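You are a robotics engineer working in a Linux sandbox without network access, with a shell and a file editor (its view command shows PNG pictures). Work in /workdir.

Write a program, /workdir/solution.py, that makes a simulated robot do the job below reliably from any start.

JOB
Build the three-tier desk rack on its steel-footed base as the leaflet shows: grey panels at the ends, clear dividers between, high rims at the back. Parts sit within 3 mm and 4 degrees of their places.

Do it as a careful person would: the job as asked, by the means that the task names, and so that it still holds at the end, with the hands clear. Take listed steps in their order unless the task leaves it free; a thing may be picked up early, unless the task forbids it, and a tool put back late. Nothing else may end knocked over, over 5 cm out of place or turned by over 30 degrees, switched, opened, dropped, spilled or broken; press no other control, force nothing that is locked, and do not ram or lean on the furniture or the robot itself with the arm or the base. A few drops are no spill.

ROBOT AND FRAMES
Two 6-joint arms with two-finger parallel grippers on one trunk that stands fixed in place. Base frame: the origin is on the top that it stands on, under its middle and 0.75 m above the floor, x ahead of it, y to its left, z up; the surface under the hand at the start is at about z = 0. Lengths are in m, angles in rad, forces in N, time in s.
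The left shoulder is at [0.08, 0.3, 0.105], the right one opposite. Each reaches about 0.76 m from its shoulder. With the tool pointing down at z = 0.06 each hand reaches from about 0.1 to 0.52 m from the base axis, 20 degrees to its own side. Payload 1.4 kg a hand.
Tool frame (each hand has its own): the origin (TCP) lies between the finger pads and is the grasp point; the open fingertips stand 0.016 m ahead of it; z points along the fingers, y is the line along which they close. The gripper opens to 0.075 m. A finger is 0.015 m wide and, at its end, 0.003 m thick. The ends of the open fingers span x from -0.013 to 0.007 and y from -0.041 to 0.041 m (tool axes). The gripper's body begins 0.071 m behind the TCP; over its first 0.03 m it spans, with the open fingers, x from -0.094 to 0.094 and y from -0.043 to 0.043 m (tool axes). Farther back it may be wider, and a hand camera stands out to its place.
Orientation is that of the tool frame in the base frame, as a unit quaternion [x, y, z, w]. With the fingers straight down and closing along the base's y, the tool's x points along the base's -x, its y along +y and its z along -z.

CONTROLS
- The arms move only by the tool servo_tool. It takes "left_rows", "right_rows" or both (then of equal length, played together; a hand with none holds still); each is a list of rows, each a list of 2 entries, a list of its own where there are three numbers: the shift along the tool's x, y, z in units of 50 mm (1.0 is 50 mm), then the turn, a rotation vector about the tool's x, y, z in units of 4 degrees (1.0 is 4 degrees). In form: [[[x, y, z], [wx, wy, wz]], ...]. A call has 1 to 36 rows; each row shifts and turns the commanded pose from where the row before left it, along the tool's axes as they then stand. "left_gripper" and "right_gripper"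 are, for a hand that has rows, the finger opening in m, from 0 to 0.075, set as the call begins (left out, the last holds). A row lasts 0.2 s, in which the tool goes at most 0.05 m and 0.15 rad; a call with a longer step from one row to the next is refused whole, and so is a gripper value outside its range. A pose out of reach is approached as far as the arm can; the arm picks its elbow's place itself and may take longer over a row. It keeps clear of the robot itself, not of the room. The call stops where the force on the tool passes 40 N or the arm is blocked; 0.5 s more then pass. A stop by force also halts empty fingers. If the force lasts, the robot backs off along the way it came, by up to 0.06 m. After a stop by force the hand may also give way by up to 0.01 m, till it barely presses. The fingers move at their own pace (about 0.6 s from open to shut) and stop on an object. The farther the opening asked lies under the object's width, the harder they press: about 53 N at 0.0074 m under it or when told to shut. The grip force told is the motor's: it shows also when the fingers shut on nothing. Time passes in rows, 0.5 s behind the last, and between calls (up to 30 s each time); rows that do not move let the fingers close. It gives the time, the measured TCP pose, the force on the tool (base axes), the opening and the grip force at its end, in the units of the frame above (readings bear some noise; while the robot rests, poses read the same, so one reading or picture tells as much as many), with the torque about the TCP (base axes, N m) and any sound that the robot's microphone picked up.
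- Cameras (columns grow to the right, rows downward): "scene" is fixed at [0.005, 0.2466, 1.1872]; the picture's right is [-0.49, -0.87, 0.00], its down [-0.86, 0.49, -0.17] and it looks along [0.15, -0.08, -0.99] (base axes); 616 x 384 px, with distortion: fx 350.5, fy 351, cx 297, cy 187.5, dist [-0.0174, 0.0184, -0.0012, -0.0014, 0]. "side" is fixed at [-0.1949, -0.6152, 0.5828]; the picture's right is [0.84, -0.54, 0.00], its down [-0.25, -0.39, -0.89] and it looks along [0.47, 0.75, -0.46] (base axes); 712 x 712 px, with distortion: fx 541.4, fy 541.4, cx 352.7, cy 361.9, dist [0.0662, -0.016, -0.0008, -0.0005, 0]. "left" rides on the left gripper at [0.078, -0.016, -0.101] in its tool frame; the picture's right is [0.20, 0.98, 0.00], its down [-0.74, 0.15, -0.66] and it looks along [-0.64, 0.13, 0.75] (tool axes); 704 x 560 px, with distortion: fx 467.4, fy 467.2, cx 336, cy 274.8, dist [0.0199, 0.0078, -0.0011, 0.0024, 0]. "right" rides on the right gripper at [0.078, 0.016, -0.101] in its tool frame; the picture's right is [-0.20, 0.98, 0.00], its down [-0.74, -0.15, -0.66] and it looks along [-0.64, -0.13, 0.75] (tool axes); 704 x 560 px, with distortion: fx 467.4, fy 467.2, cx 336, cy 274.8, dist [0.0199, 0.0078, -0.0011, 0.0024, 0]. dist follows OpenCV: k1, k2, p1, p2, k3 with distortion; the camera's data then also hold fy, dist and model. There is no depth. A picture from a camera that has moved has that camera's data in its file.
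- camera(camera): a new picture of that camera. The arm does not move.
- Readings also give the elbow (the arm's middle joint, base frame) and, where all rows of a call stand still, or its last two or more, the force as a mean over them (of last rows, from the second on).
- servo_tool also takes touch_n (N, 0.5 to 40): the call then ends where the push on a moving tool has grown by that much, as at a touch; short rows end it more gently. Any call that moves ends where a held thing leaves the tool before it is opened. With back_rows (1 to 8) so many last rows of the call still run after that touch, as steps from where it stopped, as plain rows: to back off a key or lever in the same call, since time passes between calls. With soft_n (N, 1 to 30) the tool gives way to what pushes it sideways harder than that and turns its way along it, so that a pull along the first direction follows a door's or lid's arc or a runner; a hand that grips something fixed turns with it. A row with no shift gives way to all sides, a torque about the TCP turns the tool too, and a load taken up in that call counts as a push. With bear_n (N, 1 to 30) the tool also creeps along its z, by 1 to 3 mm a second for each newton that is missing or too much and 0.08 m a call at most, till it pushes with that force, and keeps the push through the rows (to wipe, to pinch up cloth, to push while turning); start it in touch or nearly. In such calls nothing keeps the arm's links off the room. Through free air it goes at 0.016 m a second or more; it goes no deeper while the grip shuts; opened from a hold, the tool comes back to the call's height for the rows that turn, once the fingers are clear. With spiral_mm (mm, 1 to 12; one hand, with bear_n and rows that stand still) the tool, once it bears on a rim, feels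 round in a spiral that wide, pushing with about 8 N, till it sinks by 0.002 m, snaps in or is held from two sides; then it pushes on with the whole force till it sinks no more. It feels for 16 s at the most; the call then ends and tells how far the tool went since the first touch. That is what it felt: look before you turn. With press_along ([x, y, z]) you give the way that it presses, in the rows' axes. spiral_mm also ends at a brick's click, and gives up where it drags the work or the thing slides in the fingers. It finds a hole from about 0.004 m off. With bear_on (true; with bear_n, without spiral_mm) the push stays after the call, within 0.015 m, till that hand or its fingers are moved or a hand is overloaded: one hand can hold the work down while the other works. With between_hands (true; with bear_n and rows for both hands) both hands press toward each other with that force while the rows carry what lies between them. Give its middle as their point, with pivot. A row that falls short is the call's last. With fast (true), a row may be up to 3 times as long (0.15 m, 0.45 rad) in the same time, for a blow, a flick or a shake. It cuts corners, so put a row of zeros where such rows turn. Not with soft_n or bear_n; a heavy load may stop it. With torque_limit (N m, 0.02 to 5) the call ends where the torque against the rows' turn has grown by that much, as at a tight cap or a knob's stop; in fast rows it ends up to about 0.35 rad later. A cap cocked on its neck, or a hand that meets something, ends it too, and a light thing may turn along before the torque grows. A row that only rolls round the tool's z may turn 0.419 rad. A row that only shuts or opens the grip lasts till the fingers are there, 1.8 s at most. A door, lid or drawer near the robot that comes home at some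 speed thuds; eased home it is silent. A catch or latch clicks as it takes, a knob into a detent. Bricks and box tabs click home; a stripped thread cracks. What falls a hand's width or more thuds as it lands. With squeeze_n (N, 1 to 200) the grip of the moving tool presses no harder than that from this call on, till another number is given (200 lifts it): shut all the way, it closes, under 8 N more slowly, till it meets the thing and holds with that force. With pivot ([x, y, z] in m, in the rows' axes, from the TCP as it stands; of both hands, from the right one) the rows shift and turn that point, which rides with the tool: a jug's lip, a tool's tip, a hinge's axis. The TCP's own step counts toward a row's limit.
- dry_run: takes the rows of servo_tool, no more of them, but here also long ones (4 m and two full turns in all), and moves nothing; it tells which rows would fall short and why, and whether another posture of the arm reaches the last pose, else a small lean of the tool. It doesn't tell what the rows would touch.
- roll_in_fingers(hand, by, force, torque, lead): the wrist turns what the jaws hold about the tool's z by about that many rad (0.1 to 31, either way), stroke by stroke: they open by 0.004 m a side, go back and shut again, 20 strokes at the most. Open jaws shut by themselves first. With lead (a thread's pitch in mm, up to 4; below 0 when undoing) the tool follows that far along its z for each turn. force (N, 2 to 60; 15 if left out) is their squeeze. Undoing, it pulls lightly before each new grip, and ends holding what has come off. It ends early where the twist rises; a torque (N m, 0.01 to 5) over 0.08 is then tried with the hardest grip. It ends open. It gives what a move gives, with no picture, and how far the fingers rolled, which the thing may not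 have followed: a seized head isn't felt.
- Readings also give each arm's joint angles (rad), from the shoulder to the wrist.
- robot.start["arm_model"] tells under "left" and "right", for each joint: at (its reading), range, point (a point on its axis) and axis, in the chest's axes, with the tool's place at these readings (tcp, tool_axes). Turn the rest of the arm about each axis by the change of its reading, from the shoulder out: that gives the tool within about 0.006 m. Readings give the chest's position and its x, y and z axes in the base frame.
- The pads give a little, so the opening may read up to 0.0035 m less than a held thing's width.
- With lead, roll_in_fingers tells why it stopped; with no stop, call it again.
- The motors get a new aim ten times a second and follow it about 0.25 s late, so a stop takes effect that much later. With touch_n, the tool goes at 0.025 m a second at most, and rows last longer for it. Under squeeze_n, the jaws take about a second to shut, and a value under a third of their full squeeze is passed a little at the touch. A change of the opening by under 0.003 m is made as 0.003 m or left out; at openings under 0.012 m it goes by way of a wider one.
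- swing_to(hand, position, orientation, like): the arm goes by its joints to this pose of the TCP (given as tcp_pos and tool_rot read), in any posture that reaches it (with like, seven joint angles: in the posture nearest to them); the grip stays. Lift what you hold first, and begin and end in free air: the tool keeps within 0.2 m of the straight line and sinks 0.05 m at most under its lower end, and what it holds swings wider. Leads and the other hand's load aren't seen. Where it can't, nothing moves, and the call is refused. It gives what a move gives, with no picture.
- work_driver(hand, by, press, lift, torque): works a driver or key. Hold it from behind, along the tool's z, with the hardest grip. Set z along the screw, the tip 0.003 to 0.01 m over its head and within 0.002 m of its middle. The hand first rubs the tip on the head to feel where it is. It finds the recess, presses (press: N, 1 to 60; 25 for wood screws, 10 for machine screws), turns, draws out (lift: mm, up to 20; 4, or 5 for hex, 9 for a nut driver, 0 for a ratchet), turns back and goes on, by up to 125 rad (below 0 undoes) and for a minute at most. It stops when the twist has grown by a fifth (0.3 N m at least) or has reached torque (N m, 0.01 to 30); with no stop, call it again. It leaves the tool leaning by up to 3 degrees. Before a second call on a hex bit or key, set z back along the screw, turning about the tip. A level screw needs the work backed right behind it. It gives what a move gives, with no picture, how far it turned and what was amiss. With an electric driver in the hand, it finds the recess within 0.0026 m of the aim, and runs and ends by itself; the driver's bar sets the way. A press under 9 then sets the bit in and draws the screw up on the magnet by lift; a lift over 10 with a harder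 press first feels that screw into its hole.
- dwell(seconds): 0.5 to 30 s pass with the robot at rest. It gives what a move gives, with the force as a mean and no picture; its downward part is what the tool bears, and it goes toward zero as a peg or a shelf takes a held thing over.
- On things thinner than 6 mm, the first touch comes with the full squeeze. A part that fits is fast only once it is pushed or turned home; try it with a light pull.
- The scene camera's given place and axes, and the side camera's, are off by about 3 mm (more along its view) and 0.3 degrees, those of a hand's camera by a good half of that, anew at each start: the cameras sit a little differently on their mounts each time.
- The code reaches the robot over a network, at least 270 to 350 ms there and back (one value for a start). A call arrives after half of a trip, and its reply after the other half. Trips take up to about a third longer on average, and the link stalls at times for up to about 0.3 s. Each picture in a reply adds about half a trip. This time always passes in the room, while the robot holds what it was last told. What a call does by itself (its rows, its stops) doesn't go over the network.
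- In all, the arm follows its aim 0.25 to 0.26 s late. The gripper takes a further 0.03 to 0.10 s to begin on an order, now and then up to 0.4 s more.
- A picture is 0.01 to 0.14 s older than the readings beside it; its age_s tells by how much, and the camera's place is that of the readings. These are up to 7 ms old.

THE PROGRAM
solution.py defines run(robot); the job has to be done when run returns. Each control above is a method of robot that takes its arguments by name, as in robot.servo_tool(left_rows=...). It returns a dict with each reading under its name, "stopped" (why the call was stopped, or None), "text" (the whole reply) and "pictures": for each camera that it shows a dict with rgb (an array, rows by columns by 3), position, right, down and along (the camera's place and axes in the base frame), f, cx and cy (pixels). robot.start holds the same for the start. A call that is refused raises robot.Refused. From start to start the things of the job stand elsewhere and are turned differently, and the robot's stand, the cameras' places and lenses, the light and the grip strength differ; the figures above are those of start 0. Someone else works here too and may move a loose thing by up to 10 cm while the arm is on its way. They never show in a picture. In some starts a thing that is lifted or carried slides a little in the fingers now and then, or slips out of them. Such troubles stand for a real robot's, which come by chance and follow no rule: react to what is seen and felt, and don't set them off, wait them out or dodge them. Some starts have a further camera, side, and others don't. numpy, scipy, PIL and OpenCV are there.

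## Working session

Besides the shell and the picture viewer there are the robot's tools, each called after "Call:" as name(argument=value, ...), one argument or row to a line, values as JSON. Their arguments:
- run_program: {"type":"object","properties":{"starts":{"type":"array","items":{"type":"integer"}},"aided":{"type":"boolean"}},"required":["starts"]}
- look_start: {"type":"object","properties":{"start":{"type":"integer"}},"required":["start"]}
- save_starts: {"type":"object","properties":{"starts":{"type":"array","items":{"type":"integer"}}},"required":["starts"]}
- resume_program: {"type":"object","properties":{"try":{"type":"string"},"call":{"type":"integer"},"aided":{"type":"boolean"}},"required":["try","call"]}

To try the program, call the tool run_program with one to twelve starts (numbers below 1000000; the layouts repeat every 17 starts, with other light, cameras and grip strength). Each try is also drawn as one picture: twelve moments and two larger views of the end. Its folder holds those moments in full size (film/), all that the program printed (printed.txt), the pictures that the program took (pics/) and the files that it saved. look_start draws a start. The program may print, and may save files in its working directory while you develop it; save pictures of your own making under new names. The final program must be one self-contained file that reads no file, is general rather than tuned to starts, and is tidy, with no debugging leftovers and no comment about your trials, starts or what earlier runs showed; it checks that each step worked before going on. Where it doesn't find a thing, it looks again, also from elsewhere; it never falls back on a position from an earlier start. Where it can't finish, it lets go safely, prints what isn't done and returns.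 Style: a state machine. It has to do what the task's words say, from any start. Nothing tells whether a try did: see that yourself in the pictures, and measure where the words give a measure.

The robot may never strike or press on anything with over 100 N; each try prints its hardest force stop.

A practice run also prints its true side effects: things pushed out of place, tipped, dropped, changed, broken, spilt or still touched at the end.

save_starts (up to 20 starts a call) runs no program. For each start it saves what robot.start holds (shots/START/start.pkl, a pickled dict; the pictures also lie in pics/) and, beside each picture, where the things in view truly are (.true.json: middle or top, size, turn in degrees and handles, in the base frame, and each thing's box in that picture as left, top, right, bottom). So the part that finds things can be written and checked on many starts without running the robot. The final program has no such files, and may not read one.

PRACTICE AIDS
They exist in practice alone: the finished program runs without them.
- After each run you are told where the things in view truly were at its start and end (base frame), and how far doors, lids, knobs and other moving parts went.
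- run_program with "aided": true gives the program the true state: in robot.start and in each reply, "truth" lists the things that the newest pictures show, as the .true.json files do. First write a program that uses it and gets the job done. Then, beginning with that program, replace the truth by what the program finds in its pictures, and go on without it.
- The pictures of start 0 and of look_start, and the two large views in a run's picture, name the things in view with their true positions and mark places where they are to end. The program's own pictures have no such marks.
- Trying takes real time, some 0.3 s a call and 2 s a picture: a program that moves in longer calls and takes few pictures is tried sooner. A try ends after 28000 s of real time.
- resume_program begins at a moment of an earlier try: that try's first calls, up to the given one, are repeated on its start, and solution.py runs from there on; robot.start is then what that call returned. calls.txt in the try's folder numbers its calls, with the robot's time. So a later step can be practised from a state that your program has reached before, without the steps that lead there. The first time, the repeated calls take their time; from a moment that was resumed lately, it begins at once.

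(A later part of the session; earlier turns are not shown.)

```bash
cd /workdir; cat src/i_machine.py
```

```text
# ---------------------------------------------------------------- looking for things

NUDGE = sigmas([10, 10, 0], [0, 0, 3])
SLIDE = sigmas([6, 0.1, 6], [0.7, 6, 0.3])
SLIPPED = sigmas([2, 8, 8], [8, 2.5, 2.5])
CREEP = sigmas([0.6, 0.02, 0.6], [0.12, 0.7, 0.05])
ASKEW = sigmas([1.5, 1.5, 4], [2, 2, 1])
CHARTED = sigmas([12, 12, 5], [0.3, 0.3, 4])
VAGUE = sigmas([80, 80, 0], [0, 0, 10])
SHOVED = sigmas([18, 18, 1], [0.3, 0.3, 6])
SHOVES = [frame([0.05 * (i + j / 2), 0.043 * j, 0])
          for i, j in itertools.product(range(-2, 3), repeat=2) if abs(i + j) < 3]
NEAR, FAR = 0.23, 0.42


class Eyes:
    """Takes pictures, and keeps what is believed of the things in step with them."""

    def __init__(self, world):
        self.world, self.fixed = world, [name for name in world.cameras if name not in SIDES]

    def look(self, name, *wanted, loose=None):
        """Takes a picture and learns from it; returns the fits by thing."""
        return self.study(self.world.picture(name), wanted, loose)

    def study(self, picture, wanted=(), loose=None, ignored=None):
        """Fits all that stands on the table, then the wanted parts singly. Wanted things may
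        have been nudged or have slid in the fingers; a loose one may sit askew."""
        world, fits = self.world, {}
        for thing in world.things:
            if thing.parent is None and thing is not ignored:
                slack = (NUDGE, np.eye(4)) if set(thing.family()) & set(wanted) else None
                fits[thing] = world.see(picture, thing.family(), slack)
        for thing in wanted:
            if isinstance(thing.parent, Arm):
                fits[thing] = world.see(picture, [thing], (SLIDE, inv(thing.pose)))
            elif thing.parent:
                slack = (ASKEW, np.eye(4)) if thing is loose else None
                fits[thing] = world.see(picture, [thing], slack)
        picture.eye = world.cameras[picture.name].where()
        return fits

    def watch(self, arms, things, afresh=False, distance=NEAR):
        """Takes one of the arms to where its camera sees the things best, and returns it."""
        views = [(*viewpoint(arm, things, afresh, distance), arm) for arm in arms if not arm.load]
        return next((arm for joints, _, arm in sorted(views, key=lambda view: view[1])
                     if joints is not None and go(arm, joints)), None)

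    def confirm(self, thing):
        """Looks for a part from up to three good places; tells whether it was seen."""
        for afresh in (False, True, True):
            arm = self.watch(self.world.arms.values(), [thing], afresh)
            if arm and self.look(arm.side, thing, loose=thing)[thing].found():
                return True
        return False

    def locate(self, thing, guesses, sigma, pictures):
        """Gives a thing the one of some guessed poses that fits the pictures best."""
        trials = []
        for guess in guesses:
            thing.put(guess, sigma, thing.parent)
            fits = [self.world.fit(picture, thing.family()) for picture in pictures]
            trials.append((guess, fits))
        guess, fits = max(trials, key=lambda trial: sum(fit.evidence() for fit in trial[1]))
        thing.put(guess, sigma, thing.parent)
        return max(fits, key=Fit.evidence)

    def regain(self, panel, names):
        """Looks with some cameras for a held panel that may have slipped far in the fingers."""
        last, down = panel.pose, -panel.parent.where()[2, :3]
        pictures = [self.world.picture(name) for name in names]
        for picture in pictures:
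            self.study(picture)
        slips = [frame(depth * down, angle * DEG * Y)
                 for depth in (0, 0.018) for angle in range(-40, 41, 20)]
        fit = self.locate(panel, slips @ last, SLIPPED, pictures)
        if fit.found():
            self.world.accept(fit)
        else:
            panel.pose = last

    def seek(self, thing):
        """Looks from afar for a thing that may have been moved; tells whether it was found."""
        world, last = self.world, thing.pose
        for afresh in (False, True):
            arm = self.watch(world.arms.values(), thing.family(), afresh, FAR)
            pictures = [world.picture(name) for name in self.fixed + ([arm.side] if arm else [])]
            for picture in pictures:
                self.study(picture, ignored=thing)
            fit = self.locate(thing, [shove @ last for shove in SHOVES], SHOVED, pictures)
            if fit.found() and fit.score > 0.55:
                world.accept(fit)
                for picture in pictures:
                    world.see(picture, thing.family())
                return True
            thing.put(last, CHARTED)
        return False

    def face(self, thing, pictures):
        """Turns a thing half round if it fits the pictures better so; tells how clear that is."""
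        scores = []
        for _ in range(2):
            thing.put(thing.pose @ HALF_TURN, CHARTED)
            fits = [self.world.fit(picture, thing.family()) for picture in pictures]
            scores.append(sum(fit.score for fit in fits))
        if scores[0] > scores[1]:
            thing.put(thing.pose @ HALF_TURN, CHARTED)
        return abs(scores[0] - scores[1])

    def place(self, wanted, chart, fixed):
        """Gives each wanted thing its likeliest place by a chart and the fixed cameras' views."""
        world = self.world
        unplaced, world.lost = world.lost, list(wanted)
        for thing in wanted:
            count = 6 if thing.shape is HOLDER else 1
            guesses = chart.candidates(thing.shape, world.things)[:count]
            guesses += [thing.pose] * (thing.shape is HOLDER and thing not in unplaced)
            if not guesses:
                continue
            world.lost.remove(thing)
            thing.put(lift(guesses[0], 0.004), CHARTED)
            if thing.shape in (SHELF, BASE):
                self.face(thing, fixed)
            else:
                if guesses[1:]:
                    self.locate(thing, guesses, CHARTED, fixed[-len(self.fixed):])
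                thing.rest()
            vague = VAGUE
            for picture in fixed:
                fit = world.fit(picture, thing.family())
                if fit.found():
                    thing.loosen(vague)
                    fit.slacken(spread_of(vague))
                    world.accept(fit)
                    vague = 0 * VAGUE

    def examine(self, thing, afresh):
        """A close picture that shows a thing, or None; and whether it shows how it is turned."""
        world, family = self.world, thing.family()
        arm = self.watch(world.arms.values(), family[1:] or family, afresh)
        if arm is None:
            return None, False
        picture = world.picture(arm.side)
        self.study(picture, ignored=thing)
        if thing.shape is HOLDER:
            by_a_slot = frame(np.outer([0, -0.044, 0.044], X))
            self.locate(thing, thing.pose @ by_a_slot, CHARTED, [picture])
        plain = self.face(thing, [picture]) > 0.05
        found = world.see(picture, family, (NUDGE, np.eye(4))).found()
        picture.eye = world.cameras[arm.side].where()
        return picture if found else None, plain


# ---------------------------------------------------------------- the job

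ROUGHLY = sigmas(1.5, 1)
ENTRY = {PANEL: 0.0157, SHELF: 0.008}
OFF_RIM = {PANEL: (0, -0.004), SHELF: (0, 0)}
LEADING_EDGE = {PANEL: frame(-0.049 * Z), SHELF: np.eye(4), BASE: np.eye(4)}
CLOSELY = {PANEL: sigmas([0.8, 1.2, 2], [1, 1.2, 0.8]), SHELF: sigmas([0.8, 1, 2], [1, 0.6, 0.4]),
           BASE: sigmas(2, 1)}
WIGGLE = np.array([(2.5, 0), (-2.5, 0), (-2.5, -2), (4.5, -2), (4.5, 2), (-4.5, 2), (0, 0)]) / 1000
RAISED = np.array([0, -0.25, 1.65, 1.35, 0, 0])
UNSURE, MOST_TRIES, MOST_ATTEMPTS = 0.0045, 4, 14


class Builder:
    """The state machine: each state is a method that returns the next one, or None at the end."""

    def __init__(self, robot):
        self.world = world = World(robot)
        self.eyes, self.setbacks = Eyes(world), (Trouble, robot.Refused, ValueError, LookupError)
        self.trays = [world.add("shelf", SHELF, np.eye(4), CHARTED) for _ in range(3)]
        self.leaflet = world.add("leaflet", LEAFLET, np.eye(4), CHARTED)
        self.holder = world.add("holder", HOLDER, np.eye(4), CHARTED)
        self.panels = [world.add("panel", PANEL, place, sigmas([0.7, 0.7, 0.3], [0.4, 0.8, 0.4]),
                                 self.holder) for place in HOLDER_PLACES]
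        for rank, panel in enumerate(self.panels):
            panel.grey = rank >= 2
        world.lost = self.trays + [self.leaflet, self.holder]
        self.shades, self.unverified = {}, []
        self.base, self.sited, self.move, self.observers = None, False, None, []
        self.tries = 0          # to seat the present part
        self.attempts = 0       # plans and setbacks since the rack last grew
        self.rechecked = False  # whether the things of the present move were sought and found

    def work(self):
        state = self.begin
        while state:
            try:
                state = state()
            except self.setbacks as trouble:
                print(f"Setback in {state.__name__}: {trouble}")
                self.attempts += 1
                state = self.recover if self.attempts < 1.5 * MOST_ATTEMPTS else self.give_up

    # ------------------------------------------------------------ how things stand

    def rack(self):
        """The trays that are in place, from the base up."""
        return [thing for thing in self.base.family() if thing.shape is not PANEL]

    def lose(self, thing):
        """Forgets where a thing is, and raises the alarm."""
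        thing.move_under(None, CHARTED)
        self.world.lost.append(thing)
        raise Trouble(f"the {thing.name} is not where it should be")

    def expect(self, arm, *wanted):
        """Looks with an arm's camera, and returns the fits. If what the first thing stands on is
        plainly not there, that has been moved or, if it was found just now, the arm is off."""
        fits, root = self.eyes.look(arm.side, *wanted), wanted[0].root()
        if fits[root].missing() and not self.rechecked:
            raise Trouble(f"the {root.name} is not where it was")
        if fits[root].missing() and not fits[wanted[0]].found():
            arm.unlearn()
            return self.eyes.look(arm.side, *wanted)
        return fits

    def insist(self, thing, other):
        """Makes sure that a thing's place, as seen from another, is known well enough to go on."""
        if self.world.doubt(thing, other).max() > UNSURE:
            raise Trouble(f"it is not clear just where the {thing.name} is")

    def sort_panels(self):
        """Takes the lightest panels in the holder for the clear ones; tells if that is plain."""
        shade = {panel: np.mean(self.shades[panel] or 0) for panel in self.holder.family()[1:]}
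        panels, clear = sorted(shade, key=shade.get, reverse=True), sum(not p.grey for p in shade)
        for rank, panel in enumerate(panels):
            panel.grey = rank >= clear
            panel.name = "grey panel" if panel.grey else "clear divider"
        return clear in (0, len(panels)) or (
            all(self.shades[panel] for panel in panels)
            and shade[panels[clear - 1]] > shade[panels[clear]] + 0.1)

    def verify(self, thing):
        """Looks closely at a thing, from up to three places, till it is plain what it is."""
        seen = False
        self.shades.update({member: [] for member in thing.family()})
        for afresh in (False, True, True):
            picture, plain = self.eyes.examine(thing, afresh)
            if picture and thing is self.holder:
                for panel, values in lightness(picture, thing.family()[1:]).items():
                    self.shades[panel] += values
                plain = self.sort_panels()
            elif picture:
                self.shades[thing] += values_on(picture, tones(picture)[..., 0], thing, LEDGE)
                plain = plain and len(self.shades[thing]) > 30
            seen = seen or picture is not None
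            if picture and plain:
                break
        return seen

    # ------------------------------------------------------------ handling

    def held_at(self, height, aside=(0, 0)):
        """Arguments for a glide that brings the held thing to a height over its place, and
        aside from it along the axes of its support."""
        move, thing = self.move, self.move.thing
        pose = lift(move.target() @ frame(np.r_[aside, 0] @ move.place[:3, :3]), height)
        return pose @ inv(thing.pose), thing.pose @ LEADING_EDGE[thing.shape], CLOSELY[thing.shape]

    def push(self, way, force):
        """Sets the held thing upright, lowers it by some way at the most, and presses on it."""
        move, thing, edge = self.move, self.move.thing, LEADING_EDGE[self.move.thing.shape]
        miss = twist(inv(move.target() @ edge) @ thing.where() @ edge)
        miss[2:5] = max(miss[2] - way, 0), 0, 0
        move.arm.press(move.target() @ edge @ untwist(miss) @ inv(thing.pose @ edge), force)
        thing.loosen(CREEP, inv(thing.pose))

    def feel(self, entry):
        """Lowers the held thing into the mouths of its slots, at that height over its place.
        Where it comes down beside them it is wiggled, and then lifted and aimed anew."""
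        move, arm, aside = self.move, self.move.arm, np.zeros(2)
        for _ in range(3):
            arm.glide(*self.held_at(entry - 0.006, aside), step=0.003, rest=2, free=False)
            stray = move.place[:2, :2] @ move.misses()[::2, :2].mean(0)
            if move.height() > entry - 0.003:
                tools = np.array([self.held_at(move.height() - 0.002, way)[0] for way in WIGGLE])
                arm.follow(arm.solve(tools).repeat(3, 0) + arm.bearing(2.5), free=False)
            if move.height() < entry - 0.002:
                return
            aside = np.clip(aside - 0.7 * stray, -0.005, 0.005)
            arm.glide(*self.held_at(entry + 0.006, aside), step=0.003, free=False)

    def observe(self):
        for name in self.observers:
            self.eyes.look(name, self.move.support, self.move.thing)

    def fall(self):
        """Takes it that the thing fell straight down: on a place of its move, or the table."""
        move, thing = self.move, self.move.thing
        move.arm.load, at = None, thing.where()
        for place, support in (move.origin, (move.place, move.support)):
            if support and norm((support.where() @ place - at)[:2, 3]) < 0.04:
                return thing.put(place, (1 if thing.shape is PANEL else 3) * ASKEW, support)
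        height = self.world.level(at[None, :3, 3])[0] - thing.corners()[0, 2]
        thing.put(frame(np.r_[at[:2, 3], height], heading(at) * Z), CHARTED)
        if thing.shape is PANEL:
            self.world.lost.append(thing)

    def lay_down(self, arm):
        """Lowers what a hand holds onto whatever is under it, and takes it as left there."""
        if arm.load and arm.pinches():
            depths = np.arange(0, 0.5, 0.003)
            spheres = place_balls(lift(arm.load.where(), -depths), LOAD_BALLS[arm.load.shape])
            solids = surroundings(self.world, [arm.load])
            depth = depths[(np.minimum(box_gaps(spheres, solids), heights(spheres)) <= 0).argmax()]
            arm.follow(arm.line(lift(arm.where(), -depth), 0.005), free=False)
        if arm.load:
            arm.load.move_under(None, CHARTED)
        arm.load = None

    def draw_back(self, arm):
        """Lifts a hand out from among the things, with its fingers open unless it holds one."""
        if not arm.load and arm.opening < OPENING:
            arm.set_fingers(OPENING)
        hand = coarse_balls(arm, arm.joints())[BALLS_TO_HAND:]
        if box_gaps(hand, surroundings(self.world, [arm.load])) < 0:
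            rise(arm, PANEL)

    # ------------------------------------------------------------ states

    def begin(self):
        """Draws both hands up and back from whatever may stand around them."""
        for arm in self.world.arms.values():
            arm.follow(np.linspace(arm.joints(), RAISED, 10)[1:], rest=0, free=False)
        return self.survey

    def survey(self):
        """Looks over the whole table for what has no known place: with the fixed cameras while
        the arms swing aside, then with the hands' cameras."""
        world, wanted, chart, fixed = self.world, list(self.world.lost), Chart(), []
        arms = [arm for arm in world.arms.values() if not arm.load]
        self.unverified += [thing for thing in wanted
                            if thing not in self.unverified + [self.leaflet]]
        for pan in (1.2, -0.55):
            for arm in arms:
                go_lookout(arm, pan)
            for name in self.eyes.fixed:
                fixed.append(world.picture(name))
                chart.add(fixed[-1])
        self.eyes.place(wanted, chart, fixed)
        for arm, pan in itertools.product(arms, (-0.55, 0.35, 1.2)):
            if go_lookout(arm, pan):
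                picture = world.picture(arm.side)
                world.bear_on(picture)
                self.eyes.study(picture)
                chart.add(picture)
        self.eyes.place(wanted, chart, fixed)
        world.table_top = chart.table_top(table_points(world))
        if world.lost:
            raise Trouble(f"the {world.lost[0].name} is nowhere to be seen")
        return self.identify

    def identify(self):
        """Finds out how each tray is turned, which is the base, and which panels are clear."""
        while self.unverified:
            if not self.verify(self.unverified[0]):
                self.lose(self.unverified[0])
            self.unverified.pop(0)
        if self.base is None:
            self.base = max(self.trays, key=lambda tray: np.mean(self.shades[tray] + [0] * 10))
            self.base.name, self.base.shape = "base", BASE
        for tray in self.trays:
            if tray.parent is None:
                tray.rest()
        return self.choose

    def choose(self):
        """Picks the next move in the leaflet's order, unless the present one is not over."""
        move, complete = self.move, len(self.rack()) == len(self.trays)
        self.tries, self.attempts = 0, self.attempts + 1
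        if move and move.arm.load:
            return self.carry
        if move and move.support and move.thing.parent is move.support and not move.made():
            return self.approach if self.attempts < MOST_ATTEMPTS else self.give_up
        if complete:
            return self.finish
        if self.attempts >= MOST_ATTEMPTS:
            return self.give_up
        if not self.sited:
            self.move = Sites(self.world, self.base).move()
            self.sited = self.move is None
        if self.sited:
            self.move = next_move(self.world, self.base)
        if self.move.quality < -0.3:
            raise Trouble(f"no arm reaches for the {self.move.thing.name}")
        return self.approach

    def approach(self):
        """Brings the open fingers round the thing, looking on the way."""
        thing, arm, grip = self.move.thing, self.move.arm, self.move.grip
        arm.opening = OPENING
        if self.world.doubt(thing, arm).max() > 0.008 and self.eyes.watch([arm], [thing]):
            self.eyes.look(arm.side, thing)
        travel(arm, hover(arm, thing.where() @ grip, thing.shape))
        self.expect(arm, thing)
        arm.glide(lift(thing.where() @ grip, HOVER[thing.shape] - 0.005), np.eye(4), ROUGHLY)
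        self.expect(arm, thing)
        self.insist(thing, arm)
        arm.settle(thing.where() @ grip, np.eye(4), ROUGHLY)
        self.expect(arm, thing)
        if norm((thing.where() @ grip - arm.where())[:3, 3]) > 0.003:
            arm.settle(thing.where() @ grip, np.eye(4), ROUGHLY)
        return self.grasp

    def grasp(self):
        """Pinches and lifts the thing, and looks how it hangs in the fingers."""
        thing, arm, grip = self.move.thing, self.move.arm, self.move.grip
        arm.set_fingers(0, 5)
        if not arm.pinches():
            raise Trouble(f"the fingers missed the {thing.name}")
        shift = twist(inv(arm.where()) @ thing.where() @ grip) * [1, 0, 1, 0, 1, 0]
        thing.put(untwist(shift) @ inv(grip), sigmas(0.2, 0.1), arm)
        thing.loosen(sigmas([1.5, 0.3, 1.5], [1, 1, 0.5]), grip)
        arm.load = thing
        rise(arm, thing.shape)
        if self.eyes.look(arm.side, thing)[thing].missing() and thing.shape is not PANEL:
            self.lay_down(arm)
            self.lose(thing)
        return self.carry

    def carry(self):
        """Brings the thing over its place."""
        move, thing, arm = self.move, self.move.thing, self.move.arm
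        travel(arm, hover(arm, self.held_at(0)[0], thing.shape))
        thing.loosen(CREEP, inv(thing.pose))
        return self.sight if move.support else self.set_down

    def set_down(self):
        """Sets a tray on the table."""
        self.eyes.look(self.move.arm.side, self.move.thing)
        self.move.arm.settle(*self.held_at(0.012), tries=2)
        self.push(0.02, 2)
        return self.release

    def sight(self):
        """Finds out how the thing hangs over its place. Its own hand's camera cannot well tell
        how it has slid in the fingers, so the other one looks on, and at need the fixed ones."""
        thing, support, arm = self.move.thing, self.move.support, self.move.arm
        self.observers, helped = [arm.side], False
        if self.expect(arm, support, thing)[thing].score < 0.2:
            thing.loosen(SLIDE, inv(thing.pose))
        if self.eyes.watch([arm.other], [support, thing], self.tries > 1):
            self.observers.append(arm.other.side)
            fits = self.expect(arm.other, support, thing)
            helped = fits[support].found() and fits[thing].found()
        if not helped or self.world.doubt(thing, support)[:2].max() > 0.002:
            self.observers += self.eyes.fixed
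        if thing.shape is PANEL and self.world.doubt(thing, arm).max() > UNSURE:
            self.eyes.regain(thing, self.observers[1:])
        self.insist(thing, support)
        return self.align

    def align(self):
        """Lines the thing up just over its slots; a panel comes down clear of the rim."""
        move, thing, arm = self.move, self.move.thing, self.move.arm
        low = ENTRY[thing.shape] + 0.006
        for _ in range(5):
            near = abs(move.misses()[::2, :2]).max() < 0.008
            high = move.misses()[:, 2].min() > low + 0.005
            if high or not near:
                arm.settle(*self.held_at(HOVER[thing.shape], OFF_RIM[thing.shape]), tries=2)
            if high and near:
                arm.glide(*self.held_at(low, OFF_RIM[thing.shape]))
            if near:
                arm.settle(*self.held_at(low))
            self.observe()
            if near and (abs(move.misses()[::2, :2]) < [0.0013, 0.002]).all():
                break
        return self.seat

    def seat(self):
        """Feels the thing into its slots and pushes it home."""
        move, thing, arm = self.move, self.move.thing, self.move.arm
        entry = ENTRY[thing.shape]
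        self.feel(entry)
        for way, force in ((0.02, 2.5), (0.002, 5), (0.002, 7)):
            if move.height() > entry - 0.002:
                break
            self.push(way, force)
            self.observe()
            if move.misses()[:, 2].max() < 0.004:
                break
        if move.misses()[:, 2].max() < 0.8 * entry:
            return self.release
        self.tries += 1
        if self.tries >= MOST_TRIES:
            raise Trouble(f"the {thing.name} does not go in")
        arm.glide(lift(arm.where(), 0.015), np.eye(4), ROUGHLY, step=0.005, free=False)
        return self.sight

    def release(self):
        """Lets go; a part in its slots centres itself."""
        move, thing, arm = self.move, self.move.thing, self.move.arm
        if move.support:
            thing.put(move.place, sigmas([0.7, 0.7, 1.2], 0.6), move.support)
        else:
            thing.move_under(None, sigmas(1.5, 1))
            thing.rest()
        arm.load, self.sited, self.rechecked = None, True, False
        arm.relax()
        arm.set_fingers(OPENING)
        rise(arm, thing.shape)
        return self.check

    def check(self):
        """Looks whether the thing has stayed where it was put; if it sits badly, takes it again."""
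        move, thing = self.move, self.move.thing
        seen = self.eyes.look(move.arm.side, thing, loose=thing)[thing].found()
        if not seen or move.support and not move.made():
            if move.support:
                thing.put(move.place, 0.5 * ASKEW, move.support)
            if not self.eyes.confirm(thing):
                self.lose(thing)
        if move.support and not move.made():
            self.tries += 1
            if self.tries >= MOST_TRIES:
                raise Trouble(f"the {thing.name} does not sit well")
            return self.approach
        if move.support in self.rack():
            thing.put(move.place, sigmas(0.5, 0.3), move.support)
            self.attempts = 0
        self.move = None
        return self.choose

    def finish(self):
        """Takes both hands well clear of the rack."""
        for arm in self.world.arms.values():
            retire(arm)
        print("The rack is built.")

    def recover(self):
        """Gets clear after a setback and finds out what has changed. A part that has given
        trouble again while it was held is taken back."""
        world, move = self.world, self.move
        if move and move.arm.load and not move.arm.pinches():
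            self.fall()
        for arm in world.arms.values():
            self.draw_back(arm)
        if move and not world.lost:
            thing, held = move.thing, move.arm.load
            for root in dict.fromkeys(part.root() for part in (move.support, thing) if part):
                if root.parent is None and not self.eyes.seek(root) and root is not self.holder:
                    self.lose(root)
            if thing.parent in self.rack() and not self.eyes.confirm(thing):
                self.lose(thing)
            if held and move.troubled:
                move.turn_back()
            move.troubled, self.rechecked = bool(held) and not move.troubled, True
        if any(thing.shape is PANEL for thing in world.lost):
            return self.give_up
        return self.survey if world.lost else self.identify

    def give_up(self):
        """Sets down what is still held, draws the hands back, and tells what is not done."""
        for step, arm in itertools.product((self.lay_down, self.draw_back, retire),
                                           self.world.arms.values()):
            with contextlib.suppress(*self.setbacks):
                step(arm)
        placed = self.base.family() if self.base else []
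        left = [thing.name for thing in self.trays + self.panels
                if thing not in placed or self.move and thing is self.move.thing]
        print("Not done; not in place:", ", ".join(left))


def run(robot):
    Builder(robot).work()
```

```bash
cd /workdir; sed -n 1,120p src/g_plan.py; cat dev/dbg.py | head -120
```

```text
# ---------------------------------------------------------------- choosing grips and places

def pinches(point, turn, leans, back=0.0):
    """Grips on an upright plate, from either side, with the fingers leaning in its plane."""
    return np.array([frame(point, (turn + flip) * Z)
                     @ frame(-back * np.sin(lean * DEG) * X, -lean * DEG * Y) @ DOWN
                     for lean in leans for flip in (0, np.pi)])


def lean_of(grips):
    return np.arccos(-grips[..., 2, 2])


PANEL_GRIPS = pinches((0, 0, 0.026), np.pi / 2, range(-20, 61, 10), 0.034)
RIM_GRIPS = pinches((0, 0.049, 0.0465), 0, (-20, -10, 0, 10, 20, 30, 36, 42))
END_GRIPS = np.concatenate([pinches((x, 0, 0.046), np.pi / 2, (0, 20, 40))
                            for x in (-0.1478, 0.1478)])
GRIPS = {PANEL: PANEL_GRIPS, SHELF: np.r_[RIM_GRIPS, END_GRIPS], BASE: RIM_GRIPS[:12]}
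HANDICAPS = {shape: 0.03 * lean_of(grips) + np.minimum(2 * abs(grips[:, 0, 3]), 0.12)
             for shape, grips in GRIPS.items()}
RACK_OUTLINE = np.array([[(-0.15, -0.052, -0.3), (0.15, 0.052, 0.05)],
                         [(-0.128, -0.046, 0), (0.128, 0.046, 0.11)]])
HALF_TURN = about(Z, np.pi)
OPENING = 0.028
AMPLE, ENOUGH = 0.3, 0.14


class Move:
    """One arm takes a thing by a grip and sets it at a place on a support (None: the table)."""

    def __init__(self, thing, arm, grip, place, support, quality):
        self.thing, self.arm, self.grip = thing, arm, grip
        self.place, self.support, self.quality = place, support, quality
        self.origin, self.troubled = (thing.pose, thing.parent), False

    def turn_back(self):
        (self.place, self.support), self.origin = self.origin, (self.place, self.support)

    def target(self):
        return self.support.where() @ self.place if self.support else self.place

    def misses(self):
        """How far the thing's corners are from their places, along its axes."""
        corners = self.thing.corners()
        return carry(inv(self.target()) @ self.thing.where(), corners) - corners

    def height(self):
        return self.misses()[:, 2].mean()

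    def made(self):
        miss = twist(inv(self.target()) @ self.thing.where())
        return (norm(miss[:3]) < 0.003 and norm(miss[3:]) < 4 * DEG
                and self.misses()[:, 2].max() < 0.004)


def ease(arm, shape, poses, solids=None, trays=None):
    """For each pose of a part and each grip: the leeway of the joints at it and over it, and
    with solids also the room for the arm, as a number on the same scale. `trays` are the
    poses of racks that are yet to be built under the part."""
    tools = poses[..., None, :, :] @ GRIPS[shape]
    joints, above = arm.solve(tools), arm.solve(lift(tools, HOVER[shape]))
    quality = np.minimum(np.minimum(arm.leeway(joints), arm.leeway(above)), AMPLE)
    if shape is SHELF:
        quality[..., len(RIM_GRIPS):] -= 9 * (poses[..., 2, 3:] > 0.015)
    near = quality > 0
    if solids is not None and near.any():
        gaps = np.minimum(clearance(arm, joints[near], solids, OPENING),
                          room_by_readings(arm, above[near], OPENING))
        if trays is not None:
            frames = np.broadcast_to(inv(trays)[..., None, :, :], tools.shape)[near]
            links = arm.balls(joints[near])[:, :BALLS_TO_HAND]
            links[..., :3] = carry(frames, links[..., :3])
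            gaps = np.minimum(gaps, box_gaps(links, [(RACK_OUTLINE, np.eye(4))]) - 0.008)
        quality[near] = np.minimum(quality[near], 35 * (gaps - 0.001))
        from_trouble = np.minimum(*arm.from_shunned(np.array([joints, above])))
        quality -= 0.25 * np.exp(-(from_trouble / 0.3) ** 2)
    return np.maximum(quality, -1) - HANDICAPS[shape]


def eases(world, shape, *arguments):
    """The same for both arms, along the last but one axis."""
    quality = np.stack([ease(arm, shape, *arguments) for arm in world.arms.values()], -2)
    if shape is PANEL:
        quality = np.maximum(quality[..., ::2], quality[..., 1::2]).repeat(2, -1)
    return quality


def best(quality):
    return quality.max((-1, -2))


def pick_eases(world, thing):
    return eases(world, thing.shape, thing.where(), surroundings(world, [thing]))


def move_for(world, thing, quality, place, support=None):
    """The move with the best of the arms and grips."""
    side, index = np.unravel_index(quality.argmax(), quality.shape)
    move = Move(thing, world.arms[SIDES[side]], GRIPS[thing.shape][index], place, support,
                quality.max())
    if thing.shape is PANEL:
        solids, flips = surroundings(world, [thing]), [np.eye(4), HALF_TURN]
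        pair = slice(index // 2 * 2, index // 2 * 2 + 2)
        ends = np.array([thing.where(), move.target()])
        at_pick, at_place = ease(move.arm, PANEL, ends, solids)[:, pair]
        move.grip = PANEL_GRIPS[pair][at_pick.argmax()]
        move.place = place @ flips[at_pick.argmax() ^ at_place.argmax()]
    return move


def free_places(world, thing, count, gone=(), around=None):
    """Random poses for a tray on the table or the emptied holder, clear of everything else;
    and their gaps."""
    rng, points = world.rng, np.r_[table_points(world), world.table_top]
    if around is None:
        spots = np.c_[rng.uniform(points.min(0), points.max(0), (10 * count, 2)),
                      rng.uniform(-np.pi, np.pi, 10 * count)]
    else:


# ======================== development only
import pickle, time, os, sys, builtins
np.set_printoptions(precision=4, suppress=True, linewidth=200)
_log = open("log.txt", "w") if os.path.basename(os.getcwd()) not in ("dev", "workdir") else None
_t0 = time.time()
def log(*a): builtins.print(*a, file=_log, flush=True)
def mmdeg(v): return "[%s | %s]" % (" ".join("%5.1f" % x for x in v[:3] * 1000), " ".join("%5.2f" % x for x in v[3:] / DEG))
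class Spy:
    def __init__(s, robot): s.robot, s.start, s.Refused, s.n, s.rec, s.truth, s.time = robot, robot.start, robot.Refused, 0, [], robot.start.get("truth"), 0
    def __getattr__(s, name):
        def call(**k):
            s.n += 1
            r = getattr(s.robot, name)(**k); s.last = r
            if r.get("truth"): s.truth = r["truth"]
            s.time = r.get("time_s", s.time)
            s.rec.append((name, k, {a: b if a != "pictures" else {n: dict(d, rgb=int(d["rgb"].sum())) for n, d in b.items()} for a, b in r.items()}))
            extra = [l for l in r["text"].split("\n") if name != "camera" and not l.startswith(("time_s", "left_", "right_", "chest", "head pan", "left joints", "right joints"))]
            if extra: log("   #%d %s |" % (s.n, name), *extra)
            return r
        return call
    def dump(s):
        if _log: pickle.dump((s.start, s.rec), open("rec.pkl", "wb"))
def draw(world, picture, tag):
    eye = world.cameras[picture.name].where()
    im = (np.clip(picture.rgb[:, :, ::-1] / 200., 0, 1) ** .6 * 255).astype(np.uint8)
    im[picture.robot_depth < 9] = im[picture.robot_depth < 9] * [1, .8, .8]
    for thing in world.things:
        o = Outline(picture, *world.staging(eye, [thing]))
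        if len(o.points):
            for u, k in zip(o.pixels, o.search(1)[2]): cv2.circle(im, tuple(int(x) for x in u * 16), 9, (0, 255, 0) if k > .4 else (0, 0, 255), -1, cv2.LINE_AA, 4)
    if picture.name in SIDES: im = np.ascontiguousarray(im[::-1, ::-1])
    cv2.putText(im, "%d %s" % (world.robot.n, tag), (5, 18), 0, .6, (0, 255, 255), 2)
    os.makedirs("ov", exist_ok=True); cv2.imwrite("ov/%03d_%s.jpg" % (world.robot.n, picture.name), im, [1, 88])
_fit = World.fit
def fit_logged(self, picture, things, *a, **k):
    t = time.time(); f = _fit(self, picture, things, *a, **k)
    if f.expected >= 8: log("   #%d fit %-5s %-10s x%d score %.2f sup %4.0f/%4.0f d %s need %.0f%s %.1fs" % (self.robot.n, picture.name, things[0].name, len(things), f.score, f.support, f.expected, mmdeg(twist(inv(f.guess) @ f.pose)), f.least_support, " wide" * bool(a), time.time() - t))
    return f
World.fit = fit_logged
_follow = Arm.follow
def follow_logged(self, path, *a, **k):
    _follow(self, path, *a, **k)
    T = self.tool(path[-1]); W = self.where(); e = twist(inv(T) @ W); e = np.r_[T[:3, :3] @ e[:3], T[:3, :3] @ e[3:]]
    r = self.world.robot.last
    log("   #%d t%.0f %s n%d at %s miss %s dq %s F %s w %.4f" % (self.world.robot.n, self.world.robot.time, self.side[0], len(path), W[:3, 3].round(4), mmdeg(e), ((self.joints() - path[-1]) * 1000).round().astype(int), r[self.side + "_contact_force"], self.width))
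Arm.follow = follow_logged
_loosen = Thing.loosen
def loosen_logged(self, sigma, *a):
    if sys._getframe(1).f_code.co_name == "see": log("   ~~ wide fit taken for", self.name)
    _loosen(self, sigma, *a)
Thing.loosen = loosen_logged
def from_truth(world, truth):
    def pose(t, z): return frame([*t["centre"][:2], z], Z * t["yaw"] * DEG)
    by = lambda n: [t for t in truth if n in t["name"]]
    s = sigmas([1, 1, .3], [.1, .1, .6])
    base = world.add("base", BASE, pose(by("base")[0], FOOT / 1000), sigmas([1, 1, 1], [.1, .1, .6]))
    shelves = [world.add("shelf%d" % i, SHELF, pose(t, 0), s) for i, t in enumerate(by("shelf"))]
    world.add("leaflet", LEAFLET, pose(by("leaflet")[0], 0), sigmas([3, 3, 2], [.5, .5, .6]))
    c = np.mean([t["centre"] for t in by("grey")], 0)
    holder = world.add("holder", HOLDER, frame([c[0], c[1], 0], -Z * np.pi / 2), s)
    panels = [world.add("panel%d" % i, PANEL, p, sigmas([.7, .7, .3], [.4, .8, .4]), holder) for i, p in enumerate(HOLDER_PLACES)]
    for i, p in enumerate(panels): p.grey = i not in (1, 4)
    return base, shelves, holder, panels
_route = route
def route(arm, goal, gaps, *a):
    t = time.time(); r = _route(arm, goal, gaps, *a)
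    if r is None or len(r) > 2 or gaps.__name__ == "wary": log("   route %s %s %s corners %s gaps %s goal %s %.1fs" % (arm.side, gaps.__name__, a, None if r is None else len(r), (gaps(np.array([arm.joints(), goal])) * 1000).round(), goal.round(2), time.time() - t))
    return r
_viewpoint = viewpoint
def viewpoint(arm, things, *a, **k):
    t = time.time(); j, c = _viewpoint(arm, things, *a, **k)
    log("   viewpoint", arm.side, [x.name for x in things][:2], "cost %.2f" % (c * 1000), None if j is None else j.round(2), "%.1fs" % (time.time() - t)); return j, c
```

```bash
cd /workdir; cat src/e_arm.py; cat dev/dbg2.py | head -60
```

```text
# ---------------------------------------------------------------- moving one arm

WIDE_OPEN = 0.075
STIFFNESS = np.array([80, 80, 80, 20, 10, 10])
PLAY = np.array([5.5, 3, 3, 4.5, 9, 7.5]) / 1000
JITTER = np.array([1, 1.5, 1.5, 2, 2, 2]) / 1000
BACKLASH = np.array([0.28, 0, 0, 0, 0.1, 0.05]) * DEG
LINK_MASSES = [(1, 1.2, (0, 0, 0.13)), (2, 1.0, (-0.04, 0, 0.12)), (3, 0.45, (0.02, 0, -0.04)),
               (4, 0.4, (0, 0, -0.02)), (6, 0.6, (-0.035, 0, -0.085))]
WEIGHTS = {PANEL: (0.06, (0, 0, 0)), SHELF: (0.2, (0, 0.005, 0.02)), BASE: (0.65, (0, 0, 0))}
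OFFSET_SIGMA = np.array([2, 2, 3, 3, 3, 3]) * DEG
SAG_SIGMA = np.array([0.01, 0.1, 0.2, 1, 1, 1]) * DEG
SLACK_SIGMA = np.array([0.2, 0.2, 0.2, 0.3, 0.3, 0.3]) * DEG
TYPICAL_JOINTS = np.array([(pan, *rest, 0, 0) for pan in (-0.7, 0.7)
                           for rest in ((0.1, 2, 1.1), (0.9, 1.2, 1))])
JOINT_COST = np.array([1.5, 1.5, 1.2, 0.8, 0.8, 0.6])
JOINT_SETS = np.array(list(itertools.product((0.0, 1.0), repeat=6)))


def weight_torques(root, joints, masses):
    poses, torque = link_poses(root, joints), np.zeros(6)
    for link, mass, centre in masses:
        point = carry(poses[link], [centre])[0]
        for j in range(min(link + 1, 6)):
            moment = np.cross(point - poses[j][:3, 3], -9.8 * mass * Z)
            torque[j] += moment @ poses[j][:3, :3] @ AXES[j]
    return torque


class Friction:
    """Learns how far each joint's aim has to lead: a bias, and a share of the usual play."""

    def __init__(self):
        self.state = np.tile([0.0, 1.0], (6, 1))
        self.covariance = np.tile(np.diag([0.003, 0.3]) ** 2, (6, 1, 1))

    def lead(self, play):
        return self.state[:, 0] + self.state[:, 1] * play

    def forget(self, drift):
        self.covariance[:, 0, 0] += drift ** 2
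        self.covariance[:, 1, 1] += 0.04 ** 2

    def learn(self, play, lead, known):
        rates = np.c_[np.ones(6), play] * known[:, None]
        spread = np.einsum("jab,jb->ja", self.covariance, rates)
        gain = spread / ((spread * rates).sum(1) + JITTER ** 2)[:, None]
        self.state += gain * np.clip(lead - self.lead(play), -0.01, 0.01)[:, None]
        self.state = np.clip(self.state, [-0.04, 0.3], [0.04, 2.5])
        self.covariance -= gain[:, :, None] * spread[:, None]


class Arm:
    """One arm. Its true joint angles are the read ones plus an offset, a sag under weight, a
    backlash and a slack that changes as it moves; the read ones trail the aim by some play."""

    def __init__(self, world, side):
        self.world, self.side, self.nominal, start = world, side, ROOTS[side], world.robot.start
        self.foot = Thing(world, "foot", None, self.nominal, sigmas(6, 1))
        self.slot, self.errors = world.enlist(self, 24), np.r_[np.zeros(12), BACKLASH, np.zeros(6)]
        world.reset(self.slot, np.r_[OFFSET_SIGMA, SAG_SIGMA, 0.45 * BACKLASH, SLACK_SIGMA])
        self.friction, self.load, self.shunned = Friction(), None, np.full((1, 6), 9.0)
        self.way, self.flank = np.zeros((2, 6))
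        for self.read in TYPICAL_JOINTS:
            world.narrow((adjoint(frame(-self.where()[:3, 3])) @ self.sensitivity())[:3], 0.025)
        tool = frame(start[f"{side}_tcp_pos"],
                     Rotation.from_quat(start[f"{side}_tool_rot"]).as_rotvec())
        self.lens = Picture(side, start["pictures"][side])
        self.mount = inv(tool) @ self.lens.given_pose
        self.read = solve_joints(self.nominal, tool)
        self.width, self.opening = start[f"{side}_width"], WIDE_OPEN
        self.aim, self.adrift = self.read.copy(), True

    @property
    def other(self):
        return next(arm for arm in self.world.arms.values() if arm is not self)

    def payload(self):
        if self.load is None:
            return []
        mass, centre = WEIGHTS[self.load.shape]
        return [(6, mass, carry(self.load.pose, [centre])[0])]

    def torques(self, joints):
        return weight_torques(self.nominal, joints, LINK_MASSES + self.payload())

    def droop(self, joints):
        return weight_torques(self.nominal, joints, self.payload()) / STIFFNESS

    def play(self, joints):
        return PLAY + 0.18 * abs(self.torques(joints)) / STIFFNESS

    def error_terms(self, joints, flank):
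        return np.c_[np.eye(6), np.diag(self.torques(joints)), np.diag(flank), np.eye(6)]

    def joints(self):
        return self.read + self.error_terms(self.read, self.flank) @ self.errors

    def tool(self, joints):
        return tool_pose(self.foot.pose, joints)

    def solve(self, tool):
        return solve_joints(self.foot.pose, tool)

    def as_read(self, joints):
        return joints - (self.joints() - self.read)

    def leeway(self, joints):
        """How far true joint angles are from the nearest limit."""
        read = self.as_read(joints)
        return np.minimum(read - USEFUL_LOW, HIGH - read).min(-1)

    def shun(self, joints):
        """Notes a posture that has given trouble."""
        self.shunned = np.r_[self.shunned, [joints]]

    def from_shunned(self, joints):
        return norm((joints[..., None, :] - self.shunned) * JOINT_COST, axis=-1).min(-1)

    def where(self):
        return self.tool(self.joints())

    def sensitivity(self):
        rates = self.foot.sensitivity()
        rates[:, self.slot] = (joint_twists(self.foot.pose, self.joints())
                               @ self.error_terms(self.read, self.flank))
        return rates

    def nudge(self, change):
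        self.errors += change
        self.errors[12:18] = np.maximum(self.errors[12:18], 0)

    def unlearn(self):
        """Doubts again what has been learnt of the joints' offsets."""
        offsets = slice(self.slot.start, self.slot.start + 6)
        self.world.covariance[offsets, offsets] += np.diag(OFFSET_SIGMA / 2) ** 2

    def balls(self, joints, opening=None, as_read=False):
        """Balls that stand for the arm: where it truly is, or where the robot takes it to be."""
        hand = hand_balls(self.mount, self.width if opening is None else opening)
        poses = (link_poses(self.nominal, self.as_read(joints)) if as_read else
                 link_poses(self.foot.pose, joints))
        return np.concatenate([place_balls(*pair) for pair in zip(poses, LINK_BALLS + [hand])], -2)

    def moved_to(self, read):
        """Takes a new reading; the farther the arm went, the less is known of its slack."""
        step = read - self.read
        kept = np.exp(-np.minimum(abs(step), 0.02) * 10 - norm(step) * 2)
        slack, covariance = slice(self.slot.stop - 6, self.slot.stop), self.world.covariance
        covariance[slack, :] *= kept[:, None]
        covariance[:, slack] *= kept
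        covariance[slack, slack] += np.diag((1 - kept ** 2) * SLACK_SIGMA ** 2)
        self.errors[-6:] *= kept
        self.flank = np.clip(self.flank - step / np.maximum(self.errors[12:18], 0.001), -1, 1)
        self.read = read

    def take(self, reply, passed=()):
        angles = np.array(reply[f"{self.side}_joint angles"])[[0, 1, 3, 4, 5, 6]]
        self.width = reply[f"{self.side}_width"]
        stopped = reply["stopped"] or "out of reach" in reply["text"]
        for read in () if stopped else passed:
            self.moved_to(read)
        self.moved_to((angles - [0, 0, 0, 0, np.pi / 2, 0]) * READ_SIGN[self.side])
        if stopped:
            self.aim, self.way, self.adrift = self.read.copy(), np.zeros(6), True
        if self.load and not self.pinches():
            raise Trouble(f"the {self.load.name} has left the fingers")
        if stopped:
            self.shun(self.joints())
            raise Trouble(f"the {self.side} arm stopped: {reply['stopped'] or 'out of reach'}")

    def pinches(self):
        return 0.003 < self.width < 0.009

    def anchor(self):
        """Makes the robot's commanded pose known again."""
        pose = tool_pose(self.nominal, self.aim)
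        try:
            reply = self.world.robot.swing_to(
                hand=self.side, position=pose[:3, 3].tolist(),
                orientation=Rotation.from_matrix(pose[:3, :3]).as_quat().tolist())
        except self.world.robot.Refused:
            return
        self.adrift = False
        self.take(reply)

    def send(self, aims, rest=1, passed=()):
        """Plays joint aims as rows of the tool, and some still rows after them."""
        rows, last = [], tool_pose(self.nominal, self.aim)
        if self.adrift:
            self.anchor()
        for aim in aims:
            aim = np.clip(aim, LOW + 0.012, HIGH - 0.012)
            step = twist(inv(last) @ tool_pose(self.nominal, aim))
            count = int(max(norm(step[:3]) / 0.045, norm(step[3:]) / 0.14)) + 1
            for pose in tool_pose(self.nominal, np.linspace(self.aim, aim, count + 1)[1:]):
                step, last = twist(inv(last) @ pose), pose
                rows.append([(step[:3] / 0.05).tolist(), (step[3:] / (4 * DEG)).tolist()])
            self.aim = aim
        rows += [[[0, 0, 0], [0, 0, 0]]] * rest
        for i in range(0, len(rows), 36):
            reply = self.world.robot.servo_tool(**{f"{self.side}_rows": rows[i:i + 36],
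                                                   f"{self.side}_gripper": self.opening})
            self.take(reply, passed if i + 36 >= len(rows) else ())

    def follow(self, path, rest=1, free=True):
        """Moves through true joint angles, taking up the play wherever a joint turns back.
        `free` tells that nothing is touched, so that the friction can be learnt."""
        aims, reads, before, last, flank = [], [], self.read, self.joints(), self.flank
        lead, offset = self.aim - before + self.droop(last), last - before
        driven = np.zeros(6, bool)
        for joints in path:
            moves = abs(joints - last) > 0.0008
            self.way = np.where(moves, np.sign(joints - last), self.way)
            last, flank = np.where(moves, joints, last), np.where(moves, -self.way, flank)
            lead = np.where(moves, self.friction.lead(self.way * self.play(joints)), lead)
            reads.append(last - self.error_terms(last - offset, flank) @ self.errors)
            aims.append(reads[-1] + lead - self.droop(joints))
            driven |= moves
        self.send(aims, rest, reads[:-3] if norm(reads[-1] - before) > 0.1 else ())
        self.friction.forget(0.0004 + 0.003 * min(norm(self.read - before), 1))
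        if free:
            stuck = abs(self.read - before) < 0.0005
            lead = self.aim - self.read + self.droop(last) + 0.0015 * self.way * stuck
            self.friction.learn(self.way * self.play(last), lead, driven)

    def relax(self):
        """Stops pushing and bearing."""
        self.way = np.zeros(6)
        self.send([self.read + self.friction.lead(0) - self.droop(self.read)])

    def line(self, goal, step):
        """Joint angles along the straight way from where the tool is to a pose."""
        start = self.where()
        change = twist(inv(start) @ goal)
        count = int(max(norm(change[:3]), 0.25 * norm(change[3:])) / step) + 1
        shares = np.r_[np.arange(1, count), count - 0.25, count] / count
        path = self.solve(start @ untwist(np.outer(shares, change)))
        if not self.leeway(path).min() > -0.1:
            raise Trouble(f"the {self.side} arm cannot reach")
        return path

    def thrifty(self, goal, pivot, tolerance):
        """Joint angles that come near a pose most surely: each joint that has to move, and more
        so one that has to turn back, adds an error of its own. The tolerance is that of a
        pivot in the tool's frame."""
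        now, wanted = self.joints(), self.solve(goal)
        rates = adjoint(inv(goal @ pivot)) @ joint_twists(self.foot.pose, wanted)
        rates = np.r_[rates / tolerance[:, None], np.eye(6) / 0.04]
        steps = np.linalg.pinv(rates * JOINT_SETS[:, None]) @ rates @ (wanted - now) * JOINT_SETS
        jitter = JOINT_SETS * (JITTER + (steps * self.way <= 0) * (0.5 * JITTER + 0.25 * BACKLASH))
        cost = (norm((wanted - now - steps) @ rates.T, axis=1) ** 2
                + jitter ** 2 @ (rates ** 2).sum(0))
        return now + steps[cost.argmin()]

    def glide(self, goal, pivot, tolerance, step=0.01, rest=1, free=True):
        """Goes straight to a pose, with as few joints as will do."""
        now, end = self.joints(), self.thrifty(goal, pivot, tolerance)
        if abs(end - now).max() > 0.0008:
            self.follow(np.where(end == now, now, self.line(self.tool(end), step)), rest, free)

    def settle(self, goal, pivot, tolerance, tries=3):
        """Glides to a pose, and corrects till the readings agree or tell of an obstacle."""
        for _ in range(tries):
            self.glide(goal, pivot, tolerance)
            miss = twist(inv(goal @ pivot) @ self.where() @ pivot)
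            if (abs(miss) < tolerance).all() or norm(miss[:3]) > 0.009:
                break

    def bearing(self, force):
        """What each joint's aim has to add for a downward force through the middle of the load:
        so the load is pressed on without being tipped or pushed aside."""
        masses = [(6, force / 9.8, self.load.pose[:3, 3])]
        return weight_torques(self.nominal, self.joints(), masses) / STIFFNESS

    def press(self, goal, force):
        """Goes straight to a pose and presses down there."""
        path = self.line(goal, 0.003)
        ramp = path[-1] + np.outer([0.3, 0.6, 1], self.bearing(force))
        self.follow(np.r_[path, ramp], 2, free=False)

    def set_fingers(self, opening, rows=3):
        self.opening = opening
        self.send([], rows)
# hooks on the state machine
B = [None]
_study = Eyes.study
def study_logged(eyes, picture, wanted=(), loose=None, ignored=None):
    r = _study(eyes, picture, wanted, loose, ignored); self = B[0]
    draw(self.world, picture, self.now + " " + " ".join(t.name for t in wanted if t)); m = self.move
    if m and m.thing in wanted:
        if isinstance(m.thing.parent, Arm) or self.now == "check":
            log("   -> off", mmdeg(twist(inv(m.target()) @ m.thing.where())), "doubt", (self.world.doubt(m.thing, m.support) * 1000).round(1) if m.support else "", "in hand", mmdeg(twist(m.thing.pose @ m.grip)) if self.now != "check" else "", "true", true_off(self))
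        else: log("   -> rel", mmdeg(twist(inv(m.thing.where() @ m.grip) @ m.arm.where())), "doubt", (self.world.doubt(m.thing, m.arm) * 1000).round(1), "true", true_off(self))
    return r
Eyes.study = study_logged
def true_of(self, thing):
    if thing.shape is HOLDER: return None
    key = {PANEL: ("panel", "divider"), SHELF: ("shelf",), BASE: ("base",)}[thing.shape]; c = carry(thing.where(), [thing.corners().mean(0)])[0]
    ts = [t for t in self.world.robot.truth or [] if any(k in t["name"] for k in key)]
    t = min(ts, key=lambda t: norm(t["centre"] - c), default=None)
    return t if t and norm(t["centre"] - c) < .04 else None
def true_off(self):
    m = self.move; a = true_of(self, m.thing)
    if not a: return None
    if not m.support or not (isinstance(m.thing.parent, Arm) or self.now == "check"): return a["centre"], a["yaw"], a["tilt"], "est", carry(m.thing.where(), [m.thing.corners().mean(0)])[0].round(3).tolist()
    b = true_of(self, m.support)
    if not b: return None
    S = frame(b["centre"], Z * b["yaw"] * DEG) @ frame(-m.support.corners().mean(0)) @ m.place
    return ((carry(inv(S), [a["centre"]])[0] - m.thing.corners().mean(0)) * 1000).round(1).tolist(), "yaw", round(float(wrap(a["yaw"] * DEG - heading(S)) / DEG), 1), "tilt", a["tilt"]
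def logged_state(name):
    f = getattr(Builder, name)
    def g(self):
        B[0] = self; self.now = name; log("== %s  #%d t%.0f real %.0f" % (name, self.world.robot.n, self.world.robot.time, time.time() - _t0))
        try: r = f(self)
        except Trouble as e: log("!! TROUBLE", e); raise
        except Exception as e: import traceback; log("!! ERROR", traceback.format_exc()); raise
        if name == "choose" and self.move and r == self.approach:
            m = self.move; T = m.target()
            log("#### move %s by %s lean %.0f grip %s q %.2f to %s %.0f on %s" % (m.thing.name, m.arm.side, lean_of(m.grip) / DEG, m.grip[:3, 3].round(3), m.quality, T[:3, 3].round(3), heading(T) / DEG, m.support and m.support.name))
        return r
    g.__name__ = name; setattr(Builder, name, g)
for _n in "begin survey identify choose approach grasp carry set_down sight align seat release check finish recover give_up".split():
    if hasattr(Builder, _n): logged_state(_n)
_cand = Chart.candidates
def cand_logged(self, shape, others):
    r = _cand(self, shape, others); sc = self.scores[SHELF if shape is BASE else shape][0]
    log("   chart", {SHELF: "tray", BASE: "base", HOLDER: "holder", LEAFLET: "leaflet"}.get(shape), len(self.views[0.03]), "views", ["%.2f (%.2f %.2f %.0f)" % (sc[tuple(np.round((p[:2, 3] - GRID[0, 0]) / CELL).astype(int))], *p[:2, 3], heading(p) / DEG) for p in r[:4]])
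    return r
Chart.candidates = cand_logged
_face = Eyes.face
def face_logged(self, thing, pictures):
    r = _face(self, thing, pictures); log("   face margin %.2f heading %.0f" % (r, heading(thing.pose) / DEG)); return r
Eyes.face = face_logged
_identify = Builder.identify
def identify(self):
    r = _identify(self)
    log("   shades", [(t.name[:5], round(float(np.mean(v or 0)), 2), len(v)) for t, v in self.shades.items()])
    for t in self.trays + [self.holder, self.leaflet]: log("   found", t.name, t.where()[:3, 3].round(4), round(heading(t.where()) / DEG, 1))
    return None if SURVEY_ONLY else r
Builder.identify = identify
SURVEY_ONLY = False
def run(robot):
    import resource
```

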